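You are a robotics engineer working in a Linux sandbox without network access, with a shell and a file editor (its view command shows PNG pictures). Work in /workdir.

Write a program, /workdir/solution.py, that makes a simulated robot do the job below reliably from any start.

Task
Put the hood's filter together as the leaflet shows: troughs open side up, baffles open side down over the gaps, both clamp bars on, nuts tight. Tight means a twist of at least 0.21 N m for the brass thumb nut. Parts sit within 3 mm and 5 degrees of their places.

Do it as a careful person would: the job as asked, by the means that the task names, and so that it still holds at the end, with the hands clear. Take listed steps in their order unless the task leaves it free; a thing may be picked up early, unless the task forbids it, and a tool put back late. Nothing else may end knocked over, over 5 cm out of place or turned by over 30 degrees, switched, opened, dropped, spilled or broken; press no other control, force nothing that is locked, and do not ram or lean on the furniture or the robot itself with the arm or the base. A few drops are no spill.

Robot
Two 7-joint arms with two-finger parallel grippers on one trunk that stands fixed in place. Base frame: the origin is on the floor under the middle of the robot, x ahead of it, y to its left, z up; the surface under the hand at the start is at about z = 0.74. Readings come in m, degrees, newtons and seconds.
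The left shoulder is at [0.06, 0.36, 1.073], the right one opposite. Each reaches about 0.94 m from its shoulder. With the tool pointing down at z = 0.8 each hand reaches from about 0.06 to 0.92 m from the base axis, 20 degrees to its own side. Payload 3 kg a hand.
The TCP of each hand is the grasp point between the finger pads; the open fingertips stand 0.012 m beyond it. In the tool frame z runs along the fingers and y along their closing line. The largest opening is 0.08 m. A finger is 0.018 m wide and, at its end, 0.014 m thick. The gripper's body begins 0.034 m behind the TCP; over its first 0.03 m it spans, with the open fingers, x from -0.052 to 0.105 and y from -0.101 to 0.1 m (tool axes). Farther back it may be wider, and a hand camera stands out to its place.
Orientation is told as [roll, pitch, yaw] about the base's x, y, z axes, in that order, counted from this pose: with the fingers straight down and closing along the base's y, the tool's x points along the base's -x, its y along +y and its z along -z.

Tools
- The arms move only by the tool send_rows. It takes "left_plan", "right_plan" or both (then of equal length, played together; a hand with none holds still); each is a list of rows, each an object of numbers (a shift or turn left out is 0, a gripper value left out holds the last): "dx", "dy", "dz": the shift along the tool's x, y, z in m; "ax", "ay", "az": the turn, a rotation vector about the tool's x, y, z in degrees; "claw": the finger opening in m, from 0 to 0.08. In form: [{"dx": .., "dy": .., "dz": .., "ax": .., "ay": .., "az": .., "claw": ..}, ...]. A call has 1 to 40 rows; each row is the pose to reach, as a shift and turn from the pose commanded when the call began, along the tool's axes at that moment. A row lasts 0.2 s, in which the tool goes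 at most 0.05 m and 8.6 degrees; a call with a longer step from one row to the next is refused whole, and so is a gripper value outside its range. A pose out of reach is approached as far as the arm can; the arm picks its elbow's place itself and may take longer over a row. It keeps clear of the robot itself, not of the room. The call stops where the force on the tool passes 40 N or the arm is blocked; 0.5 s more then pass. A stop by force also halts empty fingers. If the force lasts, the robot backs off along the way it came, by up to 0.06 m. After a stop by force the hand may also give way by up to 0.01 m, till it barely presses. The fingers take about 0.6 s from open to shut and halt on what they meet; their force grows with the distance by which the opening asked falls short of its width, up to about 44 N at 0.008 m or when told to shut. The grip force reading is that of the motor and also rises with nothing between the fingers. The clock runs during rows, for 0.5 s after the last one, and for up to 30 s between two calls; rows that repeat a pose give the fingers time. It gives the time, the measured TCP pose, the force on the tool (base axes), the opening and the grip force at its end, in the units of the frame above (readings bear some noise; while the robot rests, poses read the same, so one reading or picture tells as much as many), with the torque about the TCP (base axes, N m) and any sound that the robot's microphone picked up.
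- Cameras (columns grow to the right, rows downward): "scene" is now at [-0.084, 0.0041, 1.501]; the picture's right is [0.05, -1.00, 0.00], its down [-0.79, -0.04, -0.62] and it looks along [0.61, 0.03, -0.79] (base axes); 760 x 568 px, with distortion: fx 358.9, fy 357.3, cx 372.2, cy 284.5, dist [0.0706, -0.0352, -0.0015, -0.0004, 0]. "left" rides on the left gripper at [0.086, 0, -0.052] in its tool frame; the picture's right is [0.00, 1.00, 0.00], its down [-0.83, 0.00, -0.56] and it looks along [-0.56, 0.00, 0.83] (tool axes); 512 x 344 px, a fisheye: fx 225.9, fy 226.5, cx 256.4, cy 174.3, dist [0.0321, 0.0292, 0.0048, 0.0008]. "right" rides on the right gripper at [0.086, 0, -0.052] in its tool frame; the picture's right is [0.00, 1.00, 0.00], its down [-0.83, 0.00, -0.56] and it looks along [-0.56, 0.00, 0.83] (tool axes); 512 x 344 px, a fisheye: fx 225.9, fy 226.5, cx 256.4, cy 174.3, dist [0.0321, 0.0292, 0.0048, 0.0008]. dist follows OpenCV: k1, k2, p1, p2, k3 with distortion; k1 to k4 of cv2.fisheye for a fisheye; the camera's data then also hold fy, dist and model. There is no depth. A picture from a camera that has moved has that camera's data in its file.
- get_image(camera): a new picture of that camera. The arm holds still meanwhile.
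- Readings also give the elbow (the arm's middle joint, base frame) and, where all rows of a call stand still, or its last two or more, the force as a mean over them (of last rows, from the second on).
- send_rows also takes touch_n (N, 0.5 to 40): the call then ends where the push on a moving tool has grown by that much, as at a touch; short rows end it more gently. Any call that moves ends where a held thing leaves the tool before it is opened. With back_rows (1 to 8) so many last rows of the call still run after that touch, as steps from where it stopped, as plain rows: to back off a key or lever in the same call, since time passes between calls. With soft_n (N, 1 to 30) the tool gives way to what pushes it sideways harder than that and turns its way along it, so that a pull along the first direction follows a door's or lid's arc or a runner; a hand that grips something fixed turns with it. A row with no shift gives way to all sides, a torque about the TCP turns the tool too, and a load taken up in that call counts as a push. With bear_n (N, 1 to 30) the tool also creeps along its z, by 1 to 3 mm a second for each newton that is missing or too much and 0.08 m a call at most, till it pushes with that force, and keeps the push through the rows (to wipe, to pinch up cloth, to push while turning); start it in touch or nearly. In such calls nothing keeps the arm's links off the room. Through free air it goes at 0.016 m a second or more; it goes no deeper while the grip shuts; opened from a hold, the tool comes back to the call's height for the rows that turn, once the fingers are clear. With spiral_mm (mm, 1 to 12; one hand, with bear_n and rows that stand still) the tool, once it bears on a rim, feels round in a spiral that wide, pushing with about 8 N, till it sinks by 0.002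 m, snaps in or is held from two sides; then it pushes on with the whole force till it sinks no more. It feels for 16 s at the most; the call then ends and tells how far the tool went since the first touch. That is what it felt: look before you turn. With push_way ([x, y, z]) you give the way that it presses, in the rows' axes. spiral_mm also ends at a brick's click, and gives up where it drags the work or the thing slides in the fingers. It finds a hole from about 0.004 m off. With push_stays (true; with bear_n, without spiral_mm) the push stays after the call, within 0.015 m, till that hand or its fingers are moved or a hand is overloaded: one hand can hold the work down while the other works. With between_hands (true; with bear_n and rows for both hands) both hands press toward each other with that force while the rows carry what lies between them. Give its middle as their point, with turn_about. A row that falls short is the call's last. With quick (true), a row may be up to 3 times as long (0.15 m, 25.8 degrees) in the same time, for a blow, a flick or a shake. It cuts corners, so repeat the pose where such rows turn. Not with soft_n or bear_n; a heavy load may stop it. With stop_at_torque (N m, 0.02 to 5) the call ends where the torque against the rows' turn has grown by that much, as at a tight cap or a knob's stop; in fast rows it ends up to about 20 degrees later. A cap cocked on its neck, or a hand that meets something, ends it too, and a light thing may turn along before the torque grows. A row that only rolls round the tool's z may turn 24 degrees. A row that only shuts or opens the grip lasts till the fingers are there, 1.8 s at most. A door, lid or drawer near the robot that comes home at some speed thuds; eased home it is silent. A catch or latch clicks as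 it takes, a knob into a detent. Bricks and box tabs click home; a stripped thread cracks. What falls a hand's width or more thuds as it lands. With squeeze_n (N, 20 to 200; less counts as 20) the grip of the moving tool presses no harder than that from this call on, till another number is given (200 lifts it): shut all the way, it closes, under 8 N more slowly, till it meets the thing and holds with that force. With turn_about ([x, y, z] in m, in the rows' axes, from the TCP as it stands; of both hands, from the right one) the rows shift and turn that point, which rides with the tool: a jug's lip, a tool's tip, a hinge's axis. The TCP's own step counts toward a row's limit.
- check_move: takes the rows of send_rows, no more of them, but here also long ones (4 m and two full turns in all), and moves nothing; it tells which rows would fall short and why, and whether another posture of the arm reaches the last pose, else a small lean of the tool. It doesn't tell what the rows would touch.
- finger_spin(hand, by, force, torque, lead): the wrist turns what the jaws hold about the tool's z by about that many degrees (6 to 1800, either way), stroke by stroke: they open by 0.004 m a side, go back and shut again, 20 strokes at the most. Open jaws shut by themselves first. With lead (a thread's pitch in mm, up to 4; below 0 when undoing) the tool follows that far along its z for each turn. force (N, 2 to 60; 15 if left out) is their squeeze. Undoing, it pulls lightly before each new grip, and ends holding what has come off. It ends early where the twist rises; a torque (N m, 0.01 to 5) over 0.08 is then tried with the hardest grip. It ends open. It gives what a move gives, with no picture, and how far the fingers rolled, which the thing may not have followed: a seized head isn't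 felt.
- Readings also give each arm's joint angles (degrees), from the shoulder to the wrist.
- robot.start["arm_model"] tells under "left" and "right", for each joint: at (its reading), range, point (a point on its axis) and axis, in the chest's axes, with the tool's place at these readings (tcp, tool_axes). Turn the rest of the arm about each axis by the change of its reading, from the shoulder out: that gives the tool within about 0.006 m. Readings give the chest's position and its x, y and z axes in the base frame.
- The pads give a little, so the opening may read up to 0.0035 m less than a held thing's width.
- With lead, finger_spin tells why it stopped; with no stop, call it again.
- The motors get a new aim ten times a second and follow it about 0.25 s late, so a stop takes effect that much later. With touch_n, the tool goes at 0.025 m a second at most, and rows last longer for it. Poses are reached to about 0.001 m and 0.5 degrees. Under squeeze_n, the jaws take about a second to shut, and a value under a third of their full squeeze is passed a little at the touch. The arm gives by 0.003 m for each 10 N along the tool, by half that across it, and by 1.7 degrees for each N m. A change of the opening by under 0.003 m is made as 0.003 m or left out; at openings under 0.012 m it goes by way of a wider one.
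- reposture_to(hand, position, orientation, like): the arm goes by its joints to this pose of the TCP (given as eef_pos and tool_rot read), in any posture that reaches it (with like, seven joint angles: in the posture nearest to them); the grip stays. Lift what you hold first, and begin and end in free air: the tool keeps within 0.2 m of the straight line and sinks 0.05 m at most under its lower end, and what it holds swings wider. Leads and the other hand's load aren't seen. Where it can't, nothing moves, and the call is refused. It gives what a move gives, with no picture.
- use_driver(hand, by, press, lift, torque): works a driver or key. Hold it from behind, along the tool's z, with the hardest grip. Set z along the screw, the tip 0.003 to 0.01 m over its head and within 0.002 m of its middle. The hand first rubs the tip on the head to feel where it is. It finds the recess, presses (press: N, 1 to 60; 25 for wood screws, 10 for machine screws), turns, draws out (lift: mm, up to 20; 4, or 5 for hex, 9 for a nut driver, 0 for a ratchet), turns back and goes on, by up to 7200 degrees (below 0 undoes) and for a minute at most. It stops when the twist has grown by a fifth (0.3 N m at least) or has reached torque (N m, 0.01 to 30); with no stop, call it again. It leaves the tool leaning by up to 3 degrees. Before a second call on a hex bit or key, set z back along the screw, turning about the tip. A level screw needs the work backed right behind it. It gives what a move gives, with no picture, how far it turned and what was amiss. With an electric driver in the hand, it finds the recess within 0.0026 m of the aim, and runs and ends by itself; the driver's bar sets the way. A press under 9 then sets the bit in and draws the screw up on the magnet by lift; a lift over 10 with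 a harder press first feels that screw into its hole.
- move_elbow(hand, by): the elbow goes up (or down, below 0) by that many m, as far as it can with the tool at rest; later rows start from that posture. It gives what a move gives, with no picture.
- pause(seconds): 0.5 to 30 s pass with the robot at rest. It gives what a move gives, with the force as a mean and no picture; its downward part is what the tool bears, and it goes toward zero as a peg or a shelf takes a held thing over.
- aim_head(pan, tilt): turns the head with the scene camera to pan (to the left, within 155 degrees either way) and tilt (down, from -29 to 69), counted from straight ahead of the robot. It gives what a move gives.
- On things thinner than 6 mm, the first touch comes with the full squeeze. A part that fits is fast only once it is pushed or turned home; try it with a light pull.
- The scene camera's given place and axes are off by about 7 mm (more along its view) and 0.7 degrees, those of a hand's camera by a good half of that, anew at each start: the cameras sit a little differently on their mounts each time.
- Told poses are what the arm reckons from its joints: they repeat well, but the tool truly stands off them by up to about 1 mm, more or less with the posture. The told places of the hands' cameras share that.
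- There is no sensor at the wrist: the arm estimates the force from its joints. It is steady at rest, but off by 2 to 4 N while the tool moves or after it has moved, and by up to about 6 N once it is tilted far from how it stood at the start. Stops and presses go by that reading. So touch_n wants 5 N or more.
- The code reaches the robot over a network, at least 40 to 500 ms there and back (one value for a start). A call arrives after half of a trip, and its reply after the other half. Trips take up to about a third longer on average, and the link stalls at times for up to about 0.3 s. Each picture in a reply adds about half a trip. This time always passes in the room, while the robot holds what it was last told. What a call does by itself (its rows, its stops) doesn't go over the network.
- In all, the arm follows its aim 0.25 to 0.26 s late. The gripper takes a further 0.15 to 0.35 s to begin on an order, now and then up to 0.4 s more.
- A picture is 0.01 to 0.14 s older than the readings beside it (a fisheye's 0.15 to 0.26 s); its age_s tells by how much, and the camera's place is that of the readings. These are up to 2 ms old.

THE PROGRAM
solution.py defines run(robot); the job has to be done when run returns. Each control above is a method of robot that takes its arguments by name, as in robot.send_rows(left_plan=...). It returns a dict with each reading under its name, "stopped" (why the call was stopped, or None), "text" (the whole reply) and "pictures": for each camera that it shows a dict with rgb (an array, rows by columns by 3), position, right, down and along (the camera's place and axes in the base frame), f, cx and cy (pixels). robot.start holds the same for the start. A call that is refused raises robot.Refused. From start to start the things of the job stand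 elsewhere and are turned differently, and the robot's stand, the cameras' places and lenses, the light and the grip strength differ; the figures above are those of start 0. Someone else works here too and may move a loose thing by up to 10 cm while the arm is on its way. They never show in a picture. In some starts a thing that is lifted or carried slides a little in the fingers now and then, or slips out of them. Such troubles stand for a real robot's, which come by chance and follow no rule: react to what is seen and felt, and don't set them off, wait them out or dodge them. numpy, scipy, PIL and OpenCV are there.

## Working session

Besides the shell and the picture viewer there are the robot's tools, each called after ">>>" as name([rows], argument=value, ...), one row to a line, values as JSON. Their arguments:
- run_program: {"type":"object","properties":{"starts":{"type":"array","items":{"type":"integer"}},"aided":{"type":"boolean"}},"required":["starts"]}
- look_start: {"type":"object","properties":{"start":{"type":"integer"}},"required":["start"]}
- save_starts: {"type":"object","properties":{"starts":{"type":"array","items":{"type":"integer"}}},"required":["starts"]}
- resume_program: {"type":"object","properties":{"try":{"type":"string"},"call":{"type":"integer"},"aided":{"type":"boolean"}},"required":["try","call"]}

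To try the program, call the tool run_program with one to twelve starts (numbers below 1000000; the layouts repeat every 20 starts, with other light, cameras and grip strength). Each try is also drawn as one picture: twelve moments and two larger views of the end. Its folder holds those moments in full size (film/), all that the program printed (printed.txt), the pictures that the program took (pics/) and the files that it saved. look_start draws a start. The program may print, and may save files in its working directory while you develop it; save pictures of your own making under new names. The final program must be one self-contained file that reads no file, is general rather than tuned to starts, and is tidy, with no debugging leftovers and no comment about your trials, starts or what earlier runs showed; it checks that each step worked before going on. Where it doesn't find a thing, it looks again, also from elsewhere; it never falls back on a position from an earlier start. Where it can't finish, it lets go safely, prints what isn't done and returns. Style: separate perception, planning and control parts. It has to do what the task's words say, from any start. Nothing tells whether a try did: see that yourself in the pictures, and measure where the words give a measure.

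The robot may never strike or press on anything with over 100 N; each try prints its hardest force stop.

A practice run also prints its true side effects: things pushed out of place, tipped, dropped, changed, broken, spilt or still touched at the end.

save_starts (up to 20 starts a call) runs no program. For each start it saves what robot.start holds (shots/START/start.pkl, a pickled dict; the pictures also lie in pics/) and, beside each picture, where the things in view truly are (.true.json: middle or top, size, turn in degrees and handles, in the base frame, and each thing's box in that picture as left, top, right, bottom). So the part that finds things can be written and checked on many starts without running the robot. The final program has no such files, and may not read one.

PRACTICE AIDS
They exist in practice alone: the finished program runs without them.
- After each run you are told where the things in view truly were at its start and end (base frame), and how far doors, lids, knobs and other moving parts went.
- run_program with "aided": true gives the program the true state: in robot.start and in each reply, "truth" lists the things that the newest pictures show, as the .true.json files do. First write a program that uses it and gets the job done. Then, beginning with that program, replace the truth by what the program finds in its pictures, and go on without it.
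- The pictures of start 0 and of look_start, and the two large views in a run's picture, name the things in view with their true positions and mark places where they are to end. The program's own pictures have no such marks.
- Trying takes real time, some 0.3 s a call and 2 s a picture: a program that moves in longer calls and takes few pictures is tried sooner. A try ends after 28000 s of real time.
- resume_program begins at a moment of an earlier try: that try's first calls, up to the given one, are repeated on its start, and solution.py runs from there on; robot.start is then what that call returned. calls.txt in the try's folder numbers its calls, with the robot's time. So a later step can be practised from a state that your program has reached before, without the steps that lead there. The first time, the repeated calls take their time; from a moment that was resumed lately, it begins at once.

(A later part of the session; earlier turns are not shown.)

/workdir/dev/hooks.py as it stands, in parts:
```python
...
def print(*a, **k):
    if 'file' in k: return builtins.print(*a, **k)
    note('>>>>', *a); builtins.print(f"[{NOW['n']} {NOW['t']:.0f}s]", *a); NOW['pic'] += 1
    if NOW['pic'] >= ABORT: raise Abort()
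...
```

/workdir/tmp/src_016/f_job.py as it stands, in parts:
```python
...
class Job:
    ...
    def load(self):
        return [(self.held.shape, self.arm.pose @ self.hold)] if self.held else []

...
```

```bash
cd /workdir && sed -n 195,235p runs/022_start114/log.txt | cut -c1-220; cat src/e_arm.py
```

```text
[368 609s] take_overview (506.3,101.9,741.4|0.1,0.2,-0.4) leaf (172.0,80.1,-1.0|-0.1,-0.2,-7.6) draw 1
[368 609s] survey bar0.93(0.28,0.08)
[368 609s] plan_pick left bar (275.0,80.0,772.0|0.0,0.0,-90.0) cost 0/65 lean None to (600.4,101.2,780.1|-0.2,0.1,-90.4)
[377 628s] locate_part bar n1 (277.8,79.3,763.2|-3.7,-0.2,-90.3) sup 0.73|0.73|0.83/155 err -0.2,-0.7,-0.8 /-0.3 T0,764
[377 628s] plan_pick left bar (278.4,79.4,772.2|-3.7,-0.2,-90.3) cost 0/5 lean None to (600.4,101.2,780.1|-0.2,0.1,-90.4)
[380 631s] locate_part bar n2 (278.5,80.7,764.0|0.0,0.0,-90.4) sup 0.71|0.69|0.82/152 err 0.5,0.7,0.0 /-0.4 T0,764
[380 631s] plan_pick left bar (278.5,80.7,773.0|0.0,0.0,-90.4) cost 0/5 lean None to (600.4,101.2,780.1|-0.2,0.1,-90.4)
[384 638s] grip 0.0 -> 0.0229 at (279.3,80.7,773.0|0.2,-0.2,-90.4)
[386 640s] locate_held bar (-0.7,0.3,8.5|0.2,0.3,0.2) err 0.5,0.1,0.5 /-0.6 T0,764 sup 0.57|0.57|0.76/98,0.57|0.57|0.76/99
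[391 646s] track_frame True n1 (507.2,104.3,740.0|-0.0,0.3,-0.4) sup 0.72|0.72|0.74/243 err 0.2,0.3,-0.0 /-0.4 T0,761
[391 646s] locate_held bar (-1.4,0.3,8.9|0.2,0.3,0.2) err 0.4,-0.2,-0.4 /-0.8 T0,831 sup 0.61|0.61|0.85/99,0.62|0.62|0.84/98
[394 649s] track_frame True n2 (506.9,104.4,740.0|0.1,0.1,-0.4) sup 0.67|0.62|0.69/190 err -0.1,0.4,-0.0 /-0.4 T0,761
[394 649s] locate_held bar (-1.5,0.3,9.0|0.2,0.4,0.2) err 0.6,-0.2,-0.1 /-0.3 T0,795 sup 0.61|0.61|0.83/98,0.61|0.61|0.83/98
[397 654s] lower far bar 0.6 rest (-0.9,0.3,-0.6,-0.2,0.1,-0.2) w 0.0229 F [-1.9, 0.4, 0.1]
[398 656s] grip 0.034 -> 0.0338 at (601.0,104.7,779.3|-0.1,-0.5,-90.4)
[400 658s] grip 0.013 -> 0.0128 at (601.1,104.7,839.4|-0.1,-0.5,-90.4)
[403 663s] feel_top far bar True excess 0.5
[403 663s] ==== far nut
[408 672s] take_overview (506.9,104.4,740.0|0.1,0.1,-0.4) leaf (171.7,80.2,0.3|-0.1,-0.1,-7.6) draw 2
[408 672s] survey nut0.72(0.24,0.33)
[408 672s] plan_pick left nut (240.6,330.7,767.4|0.0,34.0,-30.0) cost 23/49 lean 34.0 to (470.0,307.6,769.0|0.0,34.0,-30.0)
[414 686s] locate_part nut n1 (242.4,326.7,753.5|4.6,86.8,-0.9) sup 0.36|0.36|0.39/67 err -2.6,0.7,0.5 /-9.2 T90,753
[414 686s] plan_pick left nut (252.0,325.7,759.0|-0.0,34.0,-5.5) cost 56/62 lean -18.0 to (470.0,305.7,769.0|-0.0,-18.0,-5.5)
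[417 690s] locate_part nut n2 (244.7,326.6,754.4|-1.9,83.5,179.2) sup 0.38|0.37|0.35/53 err -0.3,0.6,1.4 /-3.0 T90,753
[417 690s] plan_pick left nut (242.4,326.6,760.0|0.0,34.0,1.2) cost 51/56 lean 38.0 to (470.0,306.4,769.0|0.0,38.0,1.2)
[421 698s] grip 0.0 -> 0.0272 at (242.8,327.5,759.9|0.1,33.7,1.2)
[423 699s] locate_held nut (-7.5,0.2,5.2|179.6,-56.8,-179.9) err 1.1,-0.2,-1.6 /-0.6 T90,753 sup 0.37|0.37|0.35/78,0.56|0.56|0.55/73
[424 701s]    send_rows left hand out of reach, approached as far as the arm can: row 1 (row 1: the arm would meet the robot's body; short by 0.012 m and 0.0 degrees)
[424 701s] move fell short (-33.3,0.0,49.9,0.0,0.0,0.0) {} q [89.0, -60.0, -114.0, 162.0, -70.0, 70.0, 54.0]
[430 709s] grip 0.04 -> 0.0401 at (469.6,306.3,772.4|0.4,38.0,1.4)
[431 710s] ==== far nut
[437 718s] MOVED trough board [27.0, 2.0, 0.0]
[437 718s] take_overview (506.9,104.4,740.0|0.1,0.1,-0.4) leaf (171.7,80.2,0.3|-0.1,-0.1,-7.6) draw 2
[437 718s] survey nut0.86(0.30,0.45)
[437 718s] plan_pick left nut (297.1,448.8,768.0|0.0,22.0,-30.0) cost 22/43 lean 22.0 to (470.0,403.9,769.0|0.0,22.0,-30.0)
[443 731s] locate_part nut n1 (300.5,447.0,754.0|7.0,18.4,132.1) sup 0.85|0.85|0.86/57 err 0.5,-3.0,-5.0 /-6.0 T0,759
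[443 731s] plan_pick left nut (304.5,444.6,767.6|0.0,22.0,-30.0) cost 34/39 lean 22.0 to (470.0,400.2,769.0|0.0,22.0,-30.0)
[446 735s] locate_part nut n2 (300.7,448.9,758.2|-6.2,11.7,89.4) sup 0.85|0.89|0.85/55 err 0.7,-1.1,-0.8 /43.0 T0,759
[446 735s] plan_pick left nut (303.4,447.4,767.9|0.0,22.0,-30.0) cost 26/30 lean 22.0 to (470.0,402.6,769.0|0.0,22.0,-30.0)
[450 743s] grip 0.0 -> 0.0263 at (303.2,446.8,767.2|0.3,22.1,-30.0)
[452 744s] locate_held nut (0.2,0.5,9.6|0.3,-22.0,-0.1) err 1.2,0.3,-0.7 /14.0 T0,759 sup 0.57|0.57|0.55/72,0.57|0.57|0.57/72


# ======================================================================================
# Control: one arm
# ======================================================================================

ROW_KEYS = ("dx", "dy", "dz", "ax", "ay", "az")
MOST_ROWS = 40
CREEP = 0.0025                              # a row's length where the hand is to touch something


class Arm:
    """One arm with its gripper and its camera."""

    def __init__(self, robot, side):
        self.robot, self.side = robot, side
        self.sign = 1 if side == "left" else -1
        self.kinematics = Kinematics(robot.start, side)
        self.home = tool_pose((0.42, 0.56 * self.sign, 0.98))
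        self.read(robot.start)
        self.home_posture = self.kinematics.route(self.joints, self.pose, [self.home], [])[1]
        self.mount = self.pose.inv() @ told_camera(robot.start["pictures"][side])

    def read(self, reply):
        def get(key):
            return reply[f"{self.side}_{key}"]
        turned = Rotation.from_euler("xyz", get("tool_rot"), degrees=True).as_matrix()
        self.pose = Pose(get("eef_pos"), turned @ TOOL_DOWN)
        self.joints = np.radians(get("joint angles"))
        self.width = get("width")
        self.stopped = reply.get("stopped")
        self.reply = reply

    def send(self, rows, **options):
        self.read(self.robot.send_rows(**{f"{self.side}_plan": rows}, **options))

    def rows(self, poses, claw=None):
        rows = []
        for pose in poses:
            step = self.pose.step_to(pose)
            rows.append(dict(zip(ROW_KEYS, map(float, np.r_[step[:3], np.degrees(step[3:])]))))
            if claw is not None:
                rows[-1]["claw"] = float(claw)
        return rows

    def move(self, *goals, claw=None, stride=ROW_SHIFT, **options):
        """Straight through the goals. False if something stopped it or it fell short."""
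        for _ in range(8):
            poses = interpolate(self.side, self.pose, goals, stride)
            turns = np.array([np.linalg.norm(self.pose.step_to(pose)[3:]) for pose in poses])
            count = int(min([MOST_ROWS, len(poses), *np.flatnonzero(turns > 2.9)]))
            self.send(self.rows(poses[:count], claw), **options)
            if self.stopped or not self.near(poses[count - 1], 0.008, 3.0):
                return False
            if count == len(poses):
                return True
            goals = poses[count:]
        return False

    def feel_to(self, goal, slack, push):
        """Creeps till a touch. One that comes more than slack before the goal has to bear a second push."""
        self.move(goal, stride=CREEP, touch_n=push)
        if self.stopped and np.linalg.norm(goal.p - self.pose.p) > slack:
            self.move(goal, stride=CREEP, touch_n=push + 2)

    def near(self, pose, distance, degrees):
        step = self.pose.step_to(pose)
        return (np.linalg.norm(step[:3]) < distance
                and np.linalg.norm(step[3:]) < math.radians(degrees))

    def swing(self, postures, pose=None):
        """Goes through the postures by the joints, with the tool at a pose or where it is."""
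        pose = pose or self.pose
        angles = Rotation.from_matrix(pose.R @ TOOL_DOWN).as_euler("xyz", degrees=True)
        for q in postures:
            try:
                self.read(self.robot.reposture_to(hand=self.side, position=pose.p.tolist(),
                                                  orientation=angles.tolist(), like=np.degrees(q).tolist()))
            except self.robot.Refused:
                return

    def relax(self):
        """At home, swings the elbow back to its usual place."""
        if np.abs(self.joints - self.home_posture).max() > math.radians(20):
            family, here = self.kinematics.swivels(self.joints)
            nearest = np.abs(family - self.home_posture).max(1).argmin()
            self.swing(stops(family, here, nearest)[:-1] + [self.home_posture])

    def unwind(self, wrist):
        """Rolls the hand about its fingers till the last joint is back at this angle, in radians."""
        sense = self.kinematics.axes[6] @ self.kinematics.tool.R[:, 2]
        for _ in range(3):
            roll = float(np.clip(sense * math.degrees(wrist - self.joints[6]), -160, 160))
            if abs(roll) > 10:
                self.send([{"az": float(az)} for az in np.linspace(0, roll, math.ceil(abs(roll) / 16) + 1)[1:]])

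    def travel(self, goals, then=(), claw=None):
        """Through the goals in free air, arriving in a posture from which the poses in then can follow."""
        poses, then = interpolate(self.side, self.pose, goals), interpolate(self.side, goals[-1], then)
        stuck = False
        for k in range(MOST_LEGS + 2):
            leg = self.kinematics.leg(self.joints, self.pose, poses, then, k < MOST_LEGS + 1, stuck)
            self.swing(leg.swing)
            stuck, poses = not self.move(*leg.way, claw=claw), leg.rest
            if self.stopped:
                return False
            if stuck:                       # the arm fell short: go on from there, in another posture
                steps = np.array([self.pose.step_to(pose) for pose in leg.way])
                reached = np.linalg.norm(steps / spread_of(45, 45, 45, 8, 8, 8), axis=1).argmin()
                poses = interpolate(self.side, self.pose, leg.way[reached:] + leg.rest)
            if not poses:
                return True
        return False

    def grip(self, opening):
        self.send([{"claw": float(opening)}])

    def rest(self):
        self.read(self.robot.pause(seconds=0.5))

    def holds(self, shape):
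        return -0.005 < self.width - shape.width < 0.003

    def look(self):
        self.rest()
        data = self.robot.get_image(camera=self.side)["pictures"][self.side]
        return Picture(data, self.pose @ self.mount, self.pose, self.width)
```

```bash
cd /workdir && cat src/f_job.py
```

```text
# ======================================================================================
# Control: the job
# ======================================================================================

LOW_HOVER = 0.025                           # height of the last look before a part goes in
SEAT_TOLERANCE = 0.0027
THREAD_PITCH = 1.0                          # mm
# The goes at a nut: turns, squeeze (N) and torque (N m). Tight is 0.21 N m; the margin over that
# shrinks only if the fingers slip on the knurl first.
SPINS = ((1, 20, 0.42), (3, 40, 0.42), (3, 40, 0.42), (1, 60, 0.42),
         (1, 60, 0.33), (1, 60, 0.27), (1, 60, 0.25), (1, 60, 0.23))
MOST_TROUBLES = 12                          # for one place


class Trouble(Exception):
    """A step did not work. The job goes on from what can be seen."""


class Job:
    def __init__(self, robot):
        self.robot, self.world = robot, World()
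        self.arms = [Arm(robot, "left"), Arm(robot, "right")]
        self.arm = None                     # the arm at work; the other one is parked
        self.turns = cycle(self.arms)       # whose turn it is where either arm will do
        self.held = self.hold = None        # the part in its hand, and its pose in the tool's axes
        self.origin = None                  # where on the table that part lay
        self.ready, self.draws = False, 0

    # ---- moving about ----

    def use(self, arm):
        if self.arm is not arm:
            self.park()
        self.arm = arm

    def park(self):
        if self.arm:
            arm = self.arm
            self.rise()
            if not self.go(arm.home) and arm.move(Pose((0.45, arm.pose.p[1], 1.0), arm.pose.R)):
                arm.swing([arm.home_posture], arm.home)
            if not arm.near(arm.home, 0.03, 15):
                raise Trouble(f"the {arm.side} arm does not get out of the way")
            arm.relax()
        self.arm = None

    def rise(self):
        if self.arm.pose.p[2] < TABLE + 0.078:
            self.arm.move(self.arm.pose.at_height(TABLE + 0.09))

    def go(self, goal, then=(), claw=None):
        """Travels to a pose in free air. False if the arm did not get there."""
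        arm, points = self.arm, HAND_POINTS
        if self.held:
            half = np.array([self.held.shape.length, self.held.shape.width, self.held.shape.height]) / MM / 2
            points = np.concatenate([points, self.hold.apply(box_points(*zip(-half, half)))])
        arrived = arm.travel(way_round(arm.side, arm.pose, goal, self.world.leaflet, points), then, claw)
        self.check_grip()
        return arrived

    def check_grip(self):
        if self.held and self.arm.stopped:
            self.arm.rest()
        if self.held and not self.arm.holds(self.held.shape):
            raise Trouble(f"the {self.held.shape.name} slipped out of the fingers")

    def look(self):
        picture = self.arm.look()
        self.check_grip()
        if self.held:
            picture.load = [(self.held.shape, picture.tool @ self.hold)]
        return picture

    # ---- looking around ----

    def scene_pictures(self):
        """Pictures of the table from the head, turned a little further for each new one."""
        self.park()
        for pan, tilt in ((0, 52), (20, 56), (-20, 56)):
            self.robot.aim_head(pan=pan, tilt=tilt)
            data = self.robot.get_image(camera="scene")["pictures"]["scene"]
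            yield Picture(data, told_camera(data).shifted(self.world.scene_shift))

    def hand_pictures(self):
        """Pictures of each side of the table from a hand."""
        for arm in self.arms:
            self.use(arm)
            for x, y in ((0.42, 0.32), (0.56, 0.36), (0.45, 0.05)):
                self.go(tool_pose((x, y * arm.sign, 0.97), 0, 15), claw=0.08)
                yield self.look()

    def prepare(self):
        """Finds the frame and the leaflet, and learns how the hands' cameras sit."""
        world = self.world
        for arm in self.arms:
            self.use(arm)
        for picture in chain(self.scene_pictures(), self.hand_pictures()):
            world.frame = find_frame(picture)
            if world.frame:
                world.leaflet = find_leaflet(picture, world.frame)
                break
        else:
            raise Trouble("the frame is not in sight")
        for arm in reversed(self.arms):
            self.use(arm)
            self.calibrate(arm)
        self.ready = True

    def calibrate(self, arm):
        world, sightings = self.world, []
        for yaw in (0, -90 * arm.sign, -180 * arm.sign):
            view = tool_pose(world.frame.apply([-0.01, 0, 0.14]), world.frame.yaw + yaw)
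            self.go(view.shifted(0.035 * view.R[:, 0]), claw=0.08)
            picture = self.look()
            guesses = filter(None, (world.frame, find_frame(picture, world.frame)))
            found = max((fit([picture], FRAME, guess, spread_of(6, 6, 6, 0.6, 0.6, 2)) for guess in guesses),
                        key=lambda each: each.support)
            if found.support < SURE[FRAME]:
                raise Trouble("the frame is not where it was seen")
            world.frame = Pose.flat(*found.pose.p[:2], TABLE, found.pose.yaw)
            sightings.append((picture, found))
        mount, frame, worst = calibrate(sightings, arm.mount, world.frame)
        if worst > 6:
            raise Trouble("the frame moved between the looks at it")
        arm.mount, world.frame = mount, frame
        world.front_view = sightings[0][0]
        world.front_view.camera = world.front_view.tool @ mount

    def survey(self, shape):
        """Looks over the table, from more and more places, till a part of the shape shows."""
        world = self.world
        earlier, world.loose = world.loose, []
        for k, picture in enumerate(chain(self.scene_pictures(), self.hand_pictures())):
            if k == 0:
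                world.take_overview(picture)
            world.survey(picture, shape, earlier)
            if world.candidates(shape):
                return

    def see_frame(self, pictures):
        """Adds a picture to the list and finds the frame in it, from higher up if need be."""
        pictures.append(self.look())
        if self.world.track_frame(pictures):
            return
        for height in (0.13, 0.2):
            self.rise()
            self.go(tool_pose(self.world.frame.apply([-0.04, 0, height]), self.world.frame.yaw))
            pictures[:] = [self.look()]
            if self.world.track_frame(pictures):
                return
        raise Trouble("the frame is not in sight")

    # ---- picking ----

    def pick(self, place):
        """Takes a part for the place and lifts it; gives the plan that it followed."""
        world = self.world
        felt = [part for part in world.loose if part.felt]
        if not felt:
            self.survey(place.shape)
        plan = plan_pick(world, self.arms, felt or world.candidates(place.shape), place,
                         lambda arm: 10.0 * (arm is not self.arm))
        if plan is None:
            world.loose, world.blanks = [], []
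            raise Trouble(f"no {place.shape.name} is in sight and in reach")
        self.use(plan.arm)
        if felt:
            self.go(plan.grasp.hover, [plan.grasp.tool], GRIPS[place.shape].opening)
        else:
            plan = self.approach(plan, place)
        self.take(plan.grasp)
        return plan

    def approach(self, plan, place):
        """Looks at the part from aside and from above, till the hand stands over its grasp."""
        world, arm, part = self.world, self.arm, plan.grasp.part
        hover, pictures, misses = plan.grasp.hover, [], 0
        view = hover @ Pose((0, math.copysign(0.035, hover.R[:, 1] @ arm.kinematics.outward(hover)), -0.035))
        for _ in range(6):
            self.go(view, [plan.grasp.tool], GRIPS[part.shape].opening)
            pictures = pictures[-1:] + [self.look()]
            if not world.examine(part, pictures):
                misses += 1
                if misses > 1:
                    break
                view, pictures = plan.grasp.hover @ Pose((0.05, 0, -0.11)), []
                continue
            if part.shape is not place.shape:
                raise Trouble(f"what looked like a {place.shape.name} is a {part.shape.name}")
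            if part.shape is NUT and sits_squarely(part.pose, world.frame @ place.seat):
                world.note_seated(place)
                raise Trouble("the nut is on its stud after all")
            plan = plan_pick(world, self.arms, [part], place, lambda other: 30.0 * (other is not arm))
            if plan is None or plan.arm is not arm:
                raise Trouble(f"the {part.shape.name} is not in good reach of the {arm.side} hand")
            view = plan.grasp.hover
            if len(pictures) == 2 and arm.near(view, 0.015, 15):
                self.go(view, [plan.grasp.tool])
                return plan
        world.loose.remove(part)
        world.failures.append((arm.side, plan.grasp.tool))
        if misses > 1:
            world.blanks.append(part)
        raise Trouble(f"the hand does not get over the {part.shape.name}")

    def take(self, grasp):
        world, arm, part = self.world, self.arm, grasp.part
        felt, part.felt = part.felt, False
        world.failures.append((arm.side, grasp.tool))
        if arm.move(grasp.tool.backed(0.028), claw=GRIPS[part.shape].opening):
            arm.feel_to(grasp.tool, 0.004, 8)
        if not arm.near(grasp.tool, 0.005, 3):
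            if arm.stopped and part.shape is not NUT and room_around(part.pose.p, FRAME, world.frame) > 0.005:
                self.free(grasp)
            raise Trouble(f"the fingers do not get down beside the {part.shape.name}")
        arm.grip(0.0)
        hold = arm.holds(part.shape) and arm.pose.inv() @ grasp.tool @ grasp.hold
        if hold and not felt:
            hold = locate_held(arm.look(), part.shape, hold, world.assembly(), fresh=True)
        if not hold:
            arm.grip(GRIPS[part.shape].opening)
            raise Trouble(f"the fingers did not shut on the {part.shape.name} as planned")
        world.failures.pop()
        world.loose.remove(part)
        self.held, self.hold = part, hold
        if not (self.origin and world.on_frame(part.pose)):
            self.origin = arm.pose @ hold
        arm.move(arm.pose.raised(0.012), arm.pose.raised(HOVER))
        self.check_grip()

    def free(self, grasp):
        """Draws a part away from a neighbour that leaves a finger no room, with the finger tips on its top."""
        arm, part = self.arm, grasp.part
        right, left = self.world.gaps_beside(part)
        if min(right, left) < 0.022 and abs(left - right) > 0.008:
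            middle = Pose(part.pose.p, grasp.tool.R).backed(FINGER_TIP)
            arm.move(grasp.tool.backed(0.035), middle.backed(0.03))
            arm.grip(0.0)
            arm.feel_to(middle.backed(-0.009), 0.02, 6)
            arm.move(arm.pose.shifted((left - right) / 2 * part.pose.R[:, 1]), stride=CREEP, bear_n=8)
            self.world.failures.pop()
            part.picture = None

    # ---- placing ----

    def let_go(self, opening):
        """Opens the fingers and draws back; gives the pose in which the part was left."""
        pose = self.arm.pose @ self.hold
        self.held = None
        self.arm.grip(opening)
        self.arm.move(self.arm.pose.backed(0.02), self.arm.pose.backed(0.02).raised(HOVER - 0.02))
        return pose

    def set_down(self, tool):
        """Lays the held part on the table."""
        self.go(tool.raised(HOVER), [tool])
        self.arm.move(tool.raised(0.02))
        self.arm.feel_to(tool.raised(-0.016), 0.024, 6)
        self.let_go(GRIPS[self.held.shape].opening)

    def aim(self, place, tool, pictures, hold_shows=True):
        """Looks at the held part and its place together; gives the tool pose that seats it."""
        self.see_frame(pictures)
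        if hold_shows:
            things = [(BACKDROP, self.world.frame)] if place.shape in CHANNELS else self.world.assembly()
            hold = locate_held(pictures[-1], place.shape, self.hold, things)
            if hold is None:
                raise Trouble(f"the {place.shape.name} does not show in the fingers as it should")
            self.hold = hold
        tools = seat_tools(self.arm.side, self.world.frame @ place.seat, self.hold)
        tool = max(tools, key=lambda each: each.R[:, 0] @ tool.R[:, 0])
        if angle_between(tool.R[:, 2], -UP) > 14:
            raise Trouble(f"the {place.shape.name} has turned in the fingers")
        return tool

    def line_up(self, place, tool):
        """Brings the held part just over its place; gives the tool pose that seats it."""
        arm = self.arm
        for attempt in range(4):
            self.rise()
            self.go(lookout(self.world.frame, place, tool, HOVER), [tool.raised(HOVER), tool])
            pictures, planned = [], tool
            tool = self.aim(place, tool, pictures)
            change = np.linalg.norm(tool.p - planned.p)
            if change < 0.015:
                arm.move(tool.raised(HOVER - 0.012), tool.raised(LOW_HOVER))
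                if attempt < 2 or change > 0.004:
                    tool = self.aim(place, tool, pictures, hold_shows=place.shape not in CHANNELS)
                if arm.near(tool.raised(LOW_HOVER), 0.004, 2.5):
                    return tool
        raise Trouble(f"the {place.shape.name} does not stay over its place")

    def lower(self, place, tool):
        """Feels the held part down, round about if it catches; gives how far above its seat the hand ends."""
        arm = self.arm
        arm.move(tool.raised(LOW_HOVER - 0.003))
        arm.feel_to(tool.raised(-0.005), 0.0085, 6)
        self.check_grip()
        if arm.pose.p[2] - tool.p[2] > 0.0035 or place.shape is NUT:
            arm.send([{"dz": 0.0}] * 2, bear_n=8, spiral_mm=4)
            self.check_grip()
        return arm.pose.p[2] - tool.p[2]

    def insert(self, place, tool):
        """Sets the held part into its place. A hand that ends a little high may hold a part that has slid."""
        for allowed in (0.0035, 0.0105, 0.0105):
            tool = self.line_up(place, tool)
            if self.lower(place, tool) < allowed:
                return
        raise Trouble(f"the {place.name} does not go into its place")

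    def feel_top(self, place, pose):
        """Whether the middle of a part that was left at this pose is as high as it should be; also its pose."""
        arm, seat = self.arm, pose.at_height(TABLE + place.seat.p[2])
        tool = tool_pose(seat.raised(place.shape.height / 2 + FINGER_TIP).p, split_yaw(arm.side, arm.pose.R)[0])
        arm.grip(GRIPS[place.shape].feel)
        arm.move(tool.raised(0.022))
        arm.feel_to(tool.raised(-0.012), 0.0145, 6)
        excess = arm.pose.p[2] - tool.p[2]
        self.rise()
        return abs(excess) < SEAT_TOLERANCE, Pose.flat(*seat.raised(excess).p, pose.yaw)

    def fill(self, place):
        plan = self.pick(place)
        if plan.grasp.lean is not None:
            return self.set_down(plan.destination)
        self.insert(place, plan.destination)
        pose = self.let_go(GRIPS[place.shape].release)
        if place.shape is not NUT:          # a nut is looked at before it is turned
            right, pose = self.feel_top(place, pose)
            if not right:
                self.world.loose.append(Part(place.shape, pose, felt=True))
                raise Trouble(f"the {place.name} does not sit right")
        self.world.note_seated(place)

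    # ---- making room and tightening ----

    def stand_over(self, place, drop=0.0):
        """Looks at a seated part from near by; gives the tool pose that grasps it, and the picture."""
        self.use(self.arm or next(self.turns))
        arm, grip = self.arm, GRIPS[place.shape]

        def grasp():
            seat = (self.world.frame @ place.seat).raised(grip.rise - drop)
            tool = seat_tools(arm.side, seat, Pose(R=TOOL_DOWN))[0]
            return tool_pose(tool.p, split_yaw(arm.side, tool.R)[0])

        for _ in range(4):
            planned, pictures = grasp(), []
            self.go(lookout(self.world.frame, place, planned, 0.04), [planned], grip.opening)
            self.see_frame(pictures)
            if np.linalg.norm(grasp().p - planned.p) < 0.015:
                self.go(grasp().raised(0.035), [grasp()])
                self.see_frame(pictures)
                if arm.near(grasp().raised(0.035), 0.005, 3):
                    return grasp(), pictures
        self.park()
        raise Trouble(f"the hand does not get over the {place.name}")

    def reach_down(self, tool):
        self.arm.move(tool.raised(0.025))
        self.arm.feel_to(tool, 0.003, 8)
        if not self.arm.near(tool, 0.003, 3):
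            raise Trouble("the fingers met something on the way down")

    def make_room(self):
        """Draws the frame away from the leaflet, by its near bar."""
        self.reach_down(self.stand_over(NEAR_BAR)[0])
        world, arm, start = self.world, self.arm, self.arm.pose
        arm.grip(0.0)
        if arm.holds(BAR):
            arm.move(start.shifted(-draw_needed(world) * world.leaflet.R[:, 0]), touch_n=25)
            shift = (arm.pose.p - start.p) * (1, 1, 0)
            world.frame = world.frame.shifted(shift)
            world.drawn += np.linalg.norm(shift)
        arm.grip(GRIPS[BAR].release)
        self.rise()
        self.see_frame([])

    def spin(self, turns, force, torque):
        """Turns the nut and leaves it; gives the turns made and whether it has come tight."""
        arm, wrist = self.arm, self.arm.joints[6]
        arm.read(self.robot.finger_spin(hand=arm.side, by=360 * turns, force=force, torque=torque,
                                        lead=THREAD_PITCH))
        made, tight = arm.reply.get("fingers rolled", 0) / 360, "torque asked" in (arm.stopped or "")
        arm.grip(GRIPS[NUT].release)
        self.rise()
        arm.unwind(wrist)
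        return made, tight

    def tighten(self, place):
        """Runs a nut down its stud in a few goes, looking at it before each."""
        drop, tight = 0.0, False
        for spin in (*SPINS, None):
            tool, pictures = self.stand_over(place, drop)
            right, pose = self.world.find_nut_on(place, pictures, drop)
            if not right:
                self.world.seated.remove(place)
                raise Trouble(f"the {place.name} is not on its stud")
            drop = float(np.clip((self.world.frame @ place.seat).p[2] - pose.p[2], 0, NUT_RUN))
            if tight and drop > NUT_RUN - 0.002:
                return self.world.tight.append(place)
            if spin:
                self.reach_down(Pose(pose.p, tool.R).raised(GRIPS[NUT].rise))
                made, tight = self.spin(*spin)
                drop = min(drop + made * THREAD_PITCH * MM, NUT_RUN)
        raise Trouble(f"the {place.name} does not come tight")

    # ---- the whole job ----

    def recover(self):
        """Frees the hand after a step that did not work."""
        if self.held and self.arm.holds(self.held.shape):
            self.rise()
            with suppress(Trouble, self.robot.Refused):
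                self.set_down(self.origin @ self.hold.inv())
        self.held = None
        if self.arm:
            self.rise()

    def insist(self, step, done):
        """Repeats a step till it is done. False if it keeps going wrong."""
        for _ in range(MOST_TROUBLES):
            if done():
                break
            try:
                step()
            except (Trouble, self.robot.Refused) as trouble:
                print(f"Trying again: {trouble}.")
                self.recover()
        return done()

    def advance(self, place):
        """The next step towards having the place done."""
        world = self.world
        if place in world.seated:
            return self.tighten(place)
        if place in (FAR_BAR, FAR_NUT) and draw_needed(world) > 0.008 and self.draws < 2:
            self.draws += 1
            self.make_room()
        self.fill(place)

    def finished(self, place):
        return place in (self.world.tight if place.shape is NUT else self.world.seated)

    def run(self):
        if self.insist(self.prepare, lambda: self.ready):
            for place in PLACES:
                if not self.insist(lambda: self.advance(place), lambda: self.finished(place)):
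                    break
        self.insist(self.park, lambda: self.arm is None)
        missing = [place.name for place in PLACES if not self.finished(place)]
        print("Not done: " + ", ".join(missing) + "." if missing else "The filter is assembled.")


def run(robot):
    Job(robot).run()
```

```bash
cd /workdir && ls runs/022_start114 && sed -n 420,438p runs/022_start114/calls.txt | cut -c1-400; cat src/d_plan.py
```

```text
calls.txt
film
film.png
log.txt
pics
printed.txt
rec.pkl
solution.py
states.txt
420 697.0 s send_rows
421 698.2 s send_rows
422 699.4 s pause
423 699.6 s get_image
424 700.6 s send_rows
425 702.7 s send_rows
426 703.9 s reposture_to
427 704.7 s send_rows
428 705.6 s send_rows
429 708.0 s send_rows
430 709.3 s send_rows
431 710.4 s send_rows
432 712.5 s send_rows
433 713.9 s reposture_to
434 715.6 s reposture_to
435 717.2 s reposture_to
436 718.4 s aim_head
437 718.5 s get_image
438 724.9 s reposture_to


# ======================================================================================
# Planning: grasps and the way round the leaflet
# ======================================================================================

# The openings are for taking a part, letting it go and feeling its top; rise is the TCP's height over
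# its middle.
Grip = namedtuple("Grip", "opening release feel rise")
GRIPS = {TROUGH: Grip(0.050, 0.047, 0.028, 0.0075), BAFFLE: Grip(0.050, 0.046, 0.018, 0.0075),
         BAR: Grip(0.036, 0.034, 0.013, 0.009), NUT: Grip(0.040, 0.038, None, 0.0085)}
FINGER_TIP = 0.012                          # beyond the TCP
SHALLOWEST = 0.0065                         # how far a grasp may be drawn back
HOVER = 0.06                                # height from which a hand looks and travels
LEAN_RANGE = (-18.0, 38.0)                  # how far a hand may pitch just above the table
ROOM_AT_LEAFLET, LONGEST_DRAW = 0.068, 0.034    # from the far stud to the leaflet's foot


def box_points(x, y, z):
    axes = [np.linspace(low, high, math.ceil((high - low) / 30) + 1) for low, high in (x, y, z)]
    return np.stack(np.meshgrid(*axes), -1).reshape(-1, 3) * MM


HAND_POINTS = np.concatenate([box_points((-9, 9), (-40, 40), (-34, 12)),
                              box_points((-20, 20), (-100, 100), (-100, -34)),
                              box_points((-53, 105), (-20, 20), (-90, -38)),
                              box_points((-60, 60), (-60, 60), (-260, -100))])


def leaflet_gap(leaflet, tool, points=HAND_POINTS):
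    """How far points that ride with the tool stay from the leaflet and its prop."""
    if leaflet is None:
        return 1.0
    x, y, z = (leaflet.inv() @ tool).apply(points).T
    face = (LEAFLET_LEAN * z - x) / math.hypot(1, LEAFLET_LEAN)
    return np.max([face, np.abs(y) - LEAFLET_HALF_WIDTH, z - LEAFLET_HEIGHT, x - 0.2], axis=0).min()


def way_round(side, start, goal, leaflet, points=HAND_POINTS):
    """Goals that lead to goal: straight, or else past the front of the leaflet."""
    goals = [goal]
    enough = min(0.02, *(leaflet_gap(leaflet, end, points) - 0.002 for end in (start, goal)))
    for front in (0.08, 0.13, 0.18):
        if min(leaflet_gap(leaflet, pose, points) for pose in interpolate(side, start, goals, 0.02)) > enough:
            break
        goals = [end.shifted(-leaflet.R[:, 0] * max(0.0, leaflet.inv().apply(end.p)[0] + front))
                 for end in (start, goal)] + [goal]
    return goals


def draw_needed(world):
    """How far the frame has to come forward for a hand to fit over its far stud."""
    if world.leaflet is None:
        return 0.0
    x, y, _ = world.leaflet.inv().apply((world.frame @ FAR_NUT.seat).p)
    if abs(y) > LEAFLET_HALF_WIDTH + 0.1:
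        return 0.0
    return min(ROOM_AT_LEAFLET + x, LONGEST_DRAW - world.drawn)


def finger_tips(tool, shape):
    """Points on the ground that the finger tips cover while they shut on a part."""
    reach = np.linspace(shape.width / 2 + 0.003, GRIPS[shape].opening / 2 + 0.014, 6)
    return tool.apply([(x, side * y, FINGER_TIP) for x in np.linspace(-0.009, 0.009, 5)
                       for side in (-1, 1) for y in reach])


class Grasp:
    """A way to take a part: the tool's pose, and the part's pose in the tool's axes."""

    def __init__(self, world, part, tool, body, cost, lean=None):
        tips = finger_tips(tool, part.shape)
        above_table, above_all = (max(0.0, np.max(level + 0.0015 - tips[:, 2]))
                                  for level in (TABLE, world.level_under(tips, part)))
        self.tool = tool.backed(above_all if above_all < SHALLOWEST else above_table)
        self.part, self.hold, self.hover = part, self.tool.inv() @ body, self.tool.backed(HOVER)
        self.cost = cost + 2000 * min(above_all, SHALLOWEST) + 20 * (above_all >= SHALLOWEST)
        self.lean = lean                    # the pitch at which to set it down first, if it has to be


def long_grasps(world, arm, part):
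    """Across the middle of a channel or bar, or somewhat along it. A channel's near end has to be in view."""
    lead = max(0.0, part.shape.length / 2 - arm.mount.p[0]) * (part.shape in CHANNELS)
    for flip in (0, 180):
        body = part.pose @ Pose.flat(0, 0, 0, flip)
        for extra in (0.0, 0.018, 0.036, 0.054):
            tool = body @ Pose((-lead - extra, 0, GRIPS[part.shape].rise), TOOL_DOWN)
            yield Grasp(world, part, tool, body, 250 * extra)


def nut_grasps(world, part):
    """Across the rim. A nut that is tipped, or needs a leaning hand, is laid flat first."""
    tipped = part.pose.tilt > 20
    axis = part.pose.R[:, 2] if tipped else UP
    facing = math.degrees(math.atan2(-axis[1], -axis[0]))
    middle = part.pose.p + 0.002 * axis + 0.004 * tipped * unit(axis * (1, 1, 0))
    for yaw in (facing, facing + 180) if tipped else range(0, 360, 30):
        for pitch in (0, -14, 14, 24, 34) if tipped else (0, 22, 34):
            tool = tool_pose(middle, yaw, pitch).backed(GRIPS[NUT].rise - 0.002)
            side = tool.R[:, 1]
            body = Pose(part.pose.p, np.array([np.cross(side, axis), side, axis]).T)
            tilt = part.pose.tilt * tipped * (1 if yaw == facing else -1)
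            lean = float(np.clip(pitch + tilt, *LEAN_RANGE)) if tipped or pitch else None
            cost = 0.0 if lean is None else 20 + 0.1 * abs(pitch) + max(0, abs(pitch + tilt - lean) - 52)
            yield Grasp(world, part, tool, body, cost, lean)


def failure_cost(world, arm, tool):
    """Grasps that are like ones which have failed cost the more, the more alike they are."""
    cost = 0.0
    for side, failed in world.failures:
        distance = np.linalg.norm(tool.p - failed.p)
        cost += 3 * (distance < 0.06)
        if side == arm.side and distance < 0.012 and angle_between(tool.R[:, 2], failed.R[:, 2]) < 8:
            cost += 8 + 8 * (angle_between(tool.R[:, 0], failed.R[:, 0]) < 10)
    return cost


def grasp_cost(world, arm, grasp, shape):
    """What speaks against a grasp, apart from the arm's reach."""
    part, tool = grasp.part, grasp.tool
    yaw, now = split_yaw(arm.side, tool.R)[0], split_yaw(arm.side, arm.pose.R)[0]
    to_other_shoulder = np.linalg.norm((tool.p - arm.kinematics.points[0] * (1, -1, 1))[:2])
    return (grasp.cost + failure_cost(world, arm, tool) - 100 * world.on_frame(part.pose)
            + 40 * (1 - part.score) + 40 * (part.shape is not shape)
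            + 2500 * np.clip(0.01 - leaflet_gap(world.leaflet, tool), 0, 0.03)
            + 60 * max(0.0, arm.sign * (world.frame.p[1] - tool.p[1]))
            + 300 * max(0.0, 0.32 - to_other_shoulder)
            + 10 * np.linalg.norm(part.pose.p - world.frame.p)
            + 0.03 * abs(yaw - 0.7 * YAW_MIDDLE[arm.side]) + 0.02 * abs(yaw - now))


def seat_tools(side, seat, hold):
    """The tool poses that put a held part in its seat, either way round; the handier one first."""
    tools = [seat @ Pose.flat(0, 0, 0, flip) @ hold.inv() for flip in (0, 180)]
    return sorted(tools, key=lambda tool: abs(split_yaw(side, tool.R)[0] - 0.3 * YAW_MIDDLE[side]))


def lookout(frame, place, tool, height):
    """A pose near a seat from which the camera sees the frame's walls past the held part.

    A channel's near end then stands out over the wall, where it shows against something other than steel."""
    shape, (x, y, _) = place.shape, place.seat.p
    back, inward = {TROUGH: (0.038, 0), BAFFLE: (0.026, 0), BAR: (0.05, 0.035), NUT: (0.05, 0.012)}[shape]
    if shape in CHANNELS:
        near_end = tool.inv().apply(frame.apply(place.seat.p))[0] + shape.length / 2
        back += 1.3 * max(0.0, TROUGH.length / 2 - near_end)
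    return tool.raised(height).shifted(back * tool.R[:, 0] - frame.R @ (inward * np.sign(x), y / 3, 0))


def destinations(world, side, grasp, place):
    """Where the tool may take a grasped part: to its place, or to a free spot on a board."""
    if grasp.lean is None:
        return seat_tools(side, world.frame @ place.seat, grasp.hold)[:1 if place.shape in CHANNELS else 2]
    spot = find_free_spot(world.overview, np.array([max(grasp.tool.p[0], 0.47), 0.9 * grasp.tool.p[1]]))
    yaws = split_yaw(side, grasp.tool.R)[0], 0.0, YAW_MIDDLE[side]
    return [tool_pose(spot + 0.017 * UP, yaw, grasp.lean) for yaw in yaws]


Plan = namedtuple("Plan", "arm grasp destination cost")


def plan_pick(world, arms, parts, place, first_cost=lambda arm: 0.0):
    """The cheapest way to grasp one of the parts and take it to its destination, or None."""
    options = [(grasp_cost(world, arm, grasp, place.shape) + first_cost(arm), arm, grasp)
               for arm in arms for part in parts
               for grasp in (nut_grasps(world, part) if part.shape is NUT else long_grasps(world, arm, part))]
    best = None
    for cost, arm, grasp in sorted(options, key=lambda option: option[0]):
        if best and best.cost < cost + 1:
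            break
        way = way_round(arm.side, arm.pose, grasp.hover, world.leaflet)
        margin, q = arm.kinematics.route(arm.joints, arm.pose, way, [grasp.tool])
        for tool in destinations(world, arm.side, grasp, place) if margin > 0 else ():
            way = way_round(arm.side, grasp.hover, tool.raised(HOVER), world.leaflet)
            onward = arm.kinematics.route(q, grasp.hover, way, [tool])[0]
            total = cost + 10 * max(0.0, SAFE_MARGIN - min(margin, onward))
            if best is None or total < best.cost:
                best = Plan(arm, grasp, tool, total)
            if onward > min(margin, SAFE_MARGIN):
                break
    return best
```

```bash
cd /workdir && cat src/d_kin.py; cat src/a_head.py
```

```text
# ======================================================================================
# Planning: postures and paths
# ======================================================================================

ROW_SHIFT, ROW_TURN = 0.045, 8.0            # longest step from one row to the next
YAW_MIDDLE = {"left": -70.0, "right": 70.0}  # middle of each wrist's range of yaw
LOWEST_ELBOW = 1.12
GOOD_MARGIN, SAFE_MARGIN, LEAST_MARGIN = 8.0, 6.5, 2.5      # degrees to the joints' limits
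FOLDED, MOST_FOLDED = np.radians([162, 171])    # an elbow bent further than the first cannot be swung
MOST_LEGS = 4

# A stretch of a path: the postures to swing through first, the poses to follow, the poses left over.
Leg = namedtuple("Leg", "swing way rest margin posture")


def split_yaw(side, R):
    """A tool orientation as a yaw within the wrist's range and the lean that remains."""
    upright = Pose(R=R @ TOOL_DOWN)
    yaw = YAW_MIDDLE[side] + wrap(upright.yaw - YAW_MIDDLE[side])
    return yaw, turn_vector(about("z", -yaw) @ upright.R)


def interpolate(side, start, goals, shift=ROW_SHIFT, degrees=ROW_TURN):
    """Poses along straight lines through the goals, turning the way the wrist allows."""
    poses = []
    for goal in goals:
        (yaw0, lean0), (yaw1, lean1) = split_yaw(side, start.R), split_yaw(side, goal.R)
        swing = math.hypot(yaw1 - yaw0, math.degrees(np.linalg.norm(lean1 - lean0)))
        count = max(1, math.ceil(max(np.linalg.norm(goal.p - start.p) / shift, swing / degrees)))
        for k in np.arange(1, count + 1) / count:
            R = about("z", yaw0 + k * (yaw1 - yaw0)) @ turn(lean0 + k * (lean1 - lean0))
            poses.append(Pose(start.p + k * (goal.p - start.p), R @ TOOL_DOWN))
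        start = goal
    return poses


def stops(family, here, there):
    """The postures in which to halt on a swing, close enough together for the tool to stay in place."""
    return list(family[np.linspace(here, there, math.ceil(abs(there - here) / 6) + 1)[1:].round().astype(int)])


class Kinematics:
    """The joints of one arm. All methods take a stack of postures, in radians."""

    def __init__(self, start, side):
        model, chest = start["arm_model"][side], np.array(start["chest axes"]).T
        origin = np.array(start["chest position"])
        self.side = side
        self.zero = np.radians(model["at"])
        self.limits = np.radians(model["range"])
        self.limits[3, 1] = MOST_FOLDED
        self.points = np.array(model["point"]) @ chest.T + origin
        self.axes = unit(np.array(model["axis"]) @ chest.T)
        self.tool = Pose(chest @ model["tcp"] + origin, chest @ np.array(model["tool_axes"]).T)
        self.cross = np.array([np.cross(np.eye(3), axis) for axis in self.axes])

    def forward(self, q):
        """Tool positions, tool axes, Jacobians and elbow positions."""
        R, t = np.tile(np.eye(3), (len(q), 1, 1)), np.zeros((len(q), 3))
        points, axes = [], []
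        for point, axis, K, angle in zip(self.points, self.axes, self.cross, (q - self.zero).T):
            points.append(R @ point + t)
            axes.append(R @ axis)
            angle = angle[:, None, None]
            R = R @ (np.eye(3) + np.sin(angle) * K + (1 - np.cos(angle)) * (K @ K))
            t = points[-1] - R @ point
        p, points, axes = R @ self.tool.p + t, np.stack(points, 1), np.stack(axes, 1)
        jacobian = np.concatenate([np.cross(axes, p[:, None] - points), axes], 2)
        return p, R @ self.tool.R, jacobian.transpose(0, 2, 1), points[:, 3]

    def follow(self, q, pose, rounds=2):
        """The least joint motion that brings the tool to a nearby pose, and its margin."""
        for _ in range(rounds):
            p, R, J, elbow = self.forward(q)
            spin = 0.5 * np.cross(R.transpose(0, 2, 1), pose.R.T).sum(1)
            error = np.concatenate([pose.p - p, spin], 1)
            JT = J.transpose(0, 2, 1)
            step = (JT @ np.linalg.solve(J @ JT + 2e-5 * np.eye(6), error[..., None]))[..., 0]
            q = q + step / np.maximum(1, np.abs(step).max(1, keepdims=True) / 0.4)
        return q, np.where(np.linalg.norm(error[:, :3], axis=1) > 0.012, -30.0, self.margin(q, elbow))

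    def margin(self, q, elbow):
        """Degrees left to the nearest joint limit, a stretched arm or an elbow in the way."""
        joints = np.degrees(np.minimum(q - self.limits[:, 0], self.limits[:, 1] - q).min(1))
        stretch = (np.degrees(q[:, 3]) - 30.0) / 2
        outward = elbow[:, 1] * np.sign(self.points[0, 1])
        return np.min([joints, stretch, 200 * (elbow[:, 2] - LOWEST_ELBOW), 200 * (outward - 0.02)], axis=0)

    def track(self, q, poses):
        """The postures while the tool runs through the poses, and their smallest margins so far."""
        steps = [(q, np.full(len(q), 90.0))]
        for pose in poses:
            steps.append(self.follow(steps[-1][0], pose))
        postures, margins = map(np.array, zip(*steps))
        return postures, np.minimum.accumulate(margins)

    def swivels(self, q, stride=0.16, count=22):
        """Postures with the same tool pose as q, in order; also the index of q among them."""
        p, R, J, elbow = self.forward(q[None])
        pose, way = Pose(p[0], R[0]), np.linalg.svd(J[0])[2][-1]
        least = min(1.0, self.margin(q[None], elbow)[0])
        ends, ways = np.array([q, q]), np.array([way, -way])
        sides, alive = ([], []), np.array([True, True])
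        for _ in range(count):
            ends, margins = self.follow(ends + stride * ways, pose)
            alive &= (margins > least) & (ends[:, 3] < FOLDED)
            if not alive.any():
                break
            for k in np.flatnonzero(alive):
                sides[k].append(ends[k])
            null = np.linalg.svd(self.forward(ends)[2])[2][:, -1]
            ways = null * np.sign((null * ways).sum(1, keepdims=True))
        return np.array(sides[1][::-1] + [q] + sides[0]), len(sides[1])

    def outward(self, pose):
        """The level direction from the shoulder to a pose."""
        return unit((pose.p - self.points[0]) * (1, 1, 0))

    def retreat(self, q, start, poses):
        """A leg that unfolds the arm, after which it can go on to the poses."""
        way = interpolate(self.side, start, [start.shifted(0.1 * self.outward(start))])
        postures, margins = self.track(q[None], way)
        rest = interpolate(self.side, way[-1], poses[min(3, len(poses) - 1):])
        return Leg([], way, rest, margins[-1, 0], postures[-1, 0])

    def leg(self, q, start, poses, then, may_split, stuck=False):
        """The next leg of a path: a swing of the elbow, then as many poses as that allows.

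        The poses in then follow without another swing."""
        family, here, folded = q[None], 0, q[3] > FOLDED
        if stuck and folded and may_split:
            return self.retreat(q, start, poses)
        postures, margins = self.track(family, poses + then)
        if margins[-1, 0] < GOOD_MARGIN and not folded:
            family, here = self.swivels(q)
            postures, margins = self.track(family, poses + then)
        effort = 0.12 * np.abs(np.arange(len(family)) - here)
        best, count, rest = np.argmax(np.minimum(margins[-1], GOOD_MARGIN + 4) - effort), len(poses), []
        enough = np.clip(margins[1].max() - 1, LEAST_MARGIN, SAFE_MARGIN)
        if may_split and margins[-1, best] < enough:
            can_swing = (margins > enough) & (postures[..., 3] < FOLDED - 0.03)
            reach = (can_swing[:count + 1].T * np.arange(count + 1)).max(1)
            if reach.max() > 1:
                best = np.argmax((reach > 1) * (reach + 9 - effort))
                count, rest = reach[best], poses[reach[best] - 1:]
            elif folded and margins[-1, best] < LEAST_MARGIN:
                return self.retreat(q, start, poses)
        return Leg(stops(family, here, best), poses[:count], rest,
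                   margins[count if rest else -1, best], postures[count, best])

    def route(self, q, start, goals, then):
        """The smallest margin on the way through the goals and then on, and the posture at the goals' end."""
        poses, then = interpolate(self.side, start, goals), interpolate(self.side, goals[-1], then)
        margin, legs = 90.0, 0
        while poses:
            legs += 1
            leg = self.leg(q, start, poses, then, legs < MOST_LEGS)
            margin, q, start, poses = min(margin, leg.margin), leg.posture, leg.way[-1], leg.rest
        return margin, q
"""Assemble a baffle filter: three troughs, four baffles, two clamp bars, two thumb nuts.

The file has four parts: geometry and the shapes of the parts, perception, planning, control.
Lengths are in metres, angles in degrees unless a name says otherwise.
"""
import math
from collections import namedtuple
from contextlib import suppress
from functools import lru_cache
from itertools import chain, cycle

import cv2
import numpy as np
from scipy.optimize import least_squares
from scipy.spatial.transform import Rotation

# ======================================================================================
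# Geometry
# ======================================================================================

UP = np.array([0.0, 0.0, 1.0])
TOOL_DOWN = np.diag([-1.0, 1.0, -1.0])      # the tool's axes at roll = pitch = yaw = 0


def turn(vector):
    """Rotation matrix of a rotation vector in radians."""
    return cv2.Rodrigues(np.asarray(vector, float))[0]


def turn_vector(matrix):
    return Rotation.from_matrix(matrix).as_rotvec()


def about(axis, degrees):
    return turn(np.eye(3)["xyz".index(axis)] * math.radians(degrees))


def unit(v):
    v = np.asarray(v, float)
    return v / np.maximum(np.linalg.norm(v, axis=-1, keepdims=True), 1e-12)


def wrap(angle, period=360.0):
    return (angle + period / 2) % period - period / 2


def angle_between(a, b):
    return math.degrees(math.acos(np.clip(unit(a) @ unit(b), -1, 1)))


class Pose:
    """A rigid placement: position p and axes R (as columns)."""

    def __init__(self, p=(0, 0, 0), R=np.eye(3)):
        self.p = np.array(p, float)
        self.R = np.array(R, float)

    @staticmethod
    def flat(x, y, z, yaw=0.0):
        return Pose((x, y, z), about("z", yaw))

    def __matmul__(self, other):
        return Pose(self.R @ other.p + self.p, self.R @ other.R)

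    def inv(self):
        return Pose(-self.R.T @ self.p, self.R.T)

    def apply(self, points):
        return np.asarray(points, float) @ self.R.T + self.p

    def shifted(self, shift):
        return Pose(self.p + shift, self.R)

    def raised(self, height):
        return self.shifted(height * UP)

    def at_height(self, z):
        return self.raised(z - self.p[2])

    def nudged(self, step):
        """Moved by step[:3] and turned by step[3:] (radians), both in its own axes."""
        return self @ Pose(step[:3], turn(step[3:]))

    def backed(self, distance):
        """Moved against its own z, as a hand that draws back."""
        return self.shifted(-distance * self.R[:, 2])

    def step_to(self, other):
        return np.r_[self.R.T @ (other.p - self.p), turn_vector(self.R.T @ other.R)]

    @property
    def yaw(self):
        return math.degrees(math.atan2(self.R[1, 0] - self.R[0, 1], self.R[0, 0] + self.R[1, 1]))

    @property
    def tilt(self):
        return angle_between(self.R[:, 2], UP)


def tool_pose(position, yaw=0.0, pitch=0.0):
    """A hand pointing down; a positive pitch turns its camera towards straight down."""
    return Pose(position, about("z", yaw) @ about("y", pitch) @ TOOL_DOWN)
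```

```bash
cd /workdir && python3 - <<'E'
import pickle, numpy as np
r=pickle.load(open('runs/022_start114/rec.pkl','rb'))
print(type(r), len(r))
if isinstance(r,dict): print(r.keys())
else:
    print(type(r[0]), [type(x) for x in r[1]] if isinstance(r[1],(list,tuple)) else r[1].keys())
E
sed -n 1,60p dev/mem.py
```

```text
<class 'dict'> 25
dict_keys(['stopped', 'text', 't', 'left_eef_pos', 'left_tool_rot', 'left_ft_force', 'left_torque', 'left_width', 'left_grip_force', 'left_joint angles', 'left_elbow', 'right_eef_pos', 'right_tool_rot', 'right_ft_force', 'right_torque', 'right_width', 'right_grip_force', 'right_joint angles', 'right_elbow', 'chest position', 'chest axes', 'head pan, tilt', 'truth', 'pictures', 'arm_model'])
import sys,pickle,resource,time,os
d=sys.argv[1]; src=open(sys.argv[2] if len(sys.argv)>2 else d+'/solution.py').read().split('# ---------------- development hooks')[0]
f=open(d+'/rec.pkl','rb')
class Refused(Exception): pass
class Robot:
    Refused=Refused; start=pickle.load(f); n=0
    def __getattr__(s,name):
        def call(**k):
            nm,kk,r=pickle.load(f); s.n+=1
            if s.n%40==0: print(s.n,'rss',rss(),'peak',resource.getrusage(0).ru_maxrss//1024,'cpu',round(time.process_time()),flush=True)
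            if nm!=name: print("diverged",s.n,nm,name,flush=True); os._exit(0)
            if r=='refused': raise Refused()
            return r
        return call
G={}; exec(src,G); print('base',rss()); G['run'](Robot())
```

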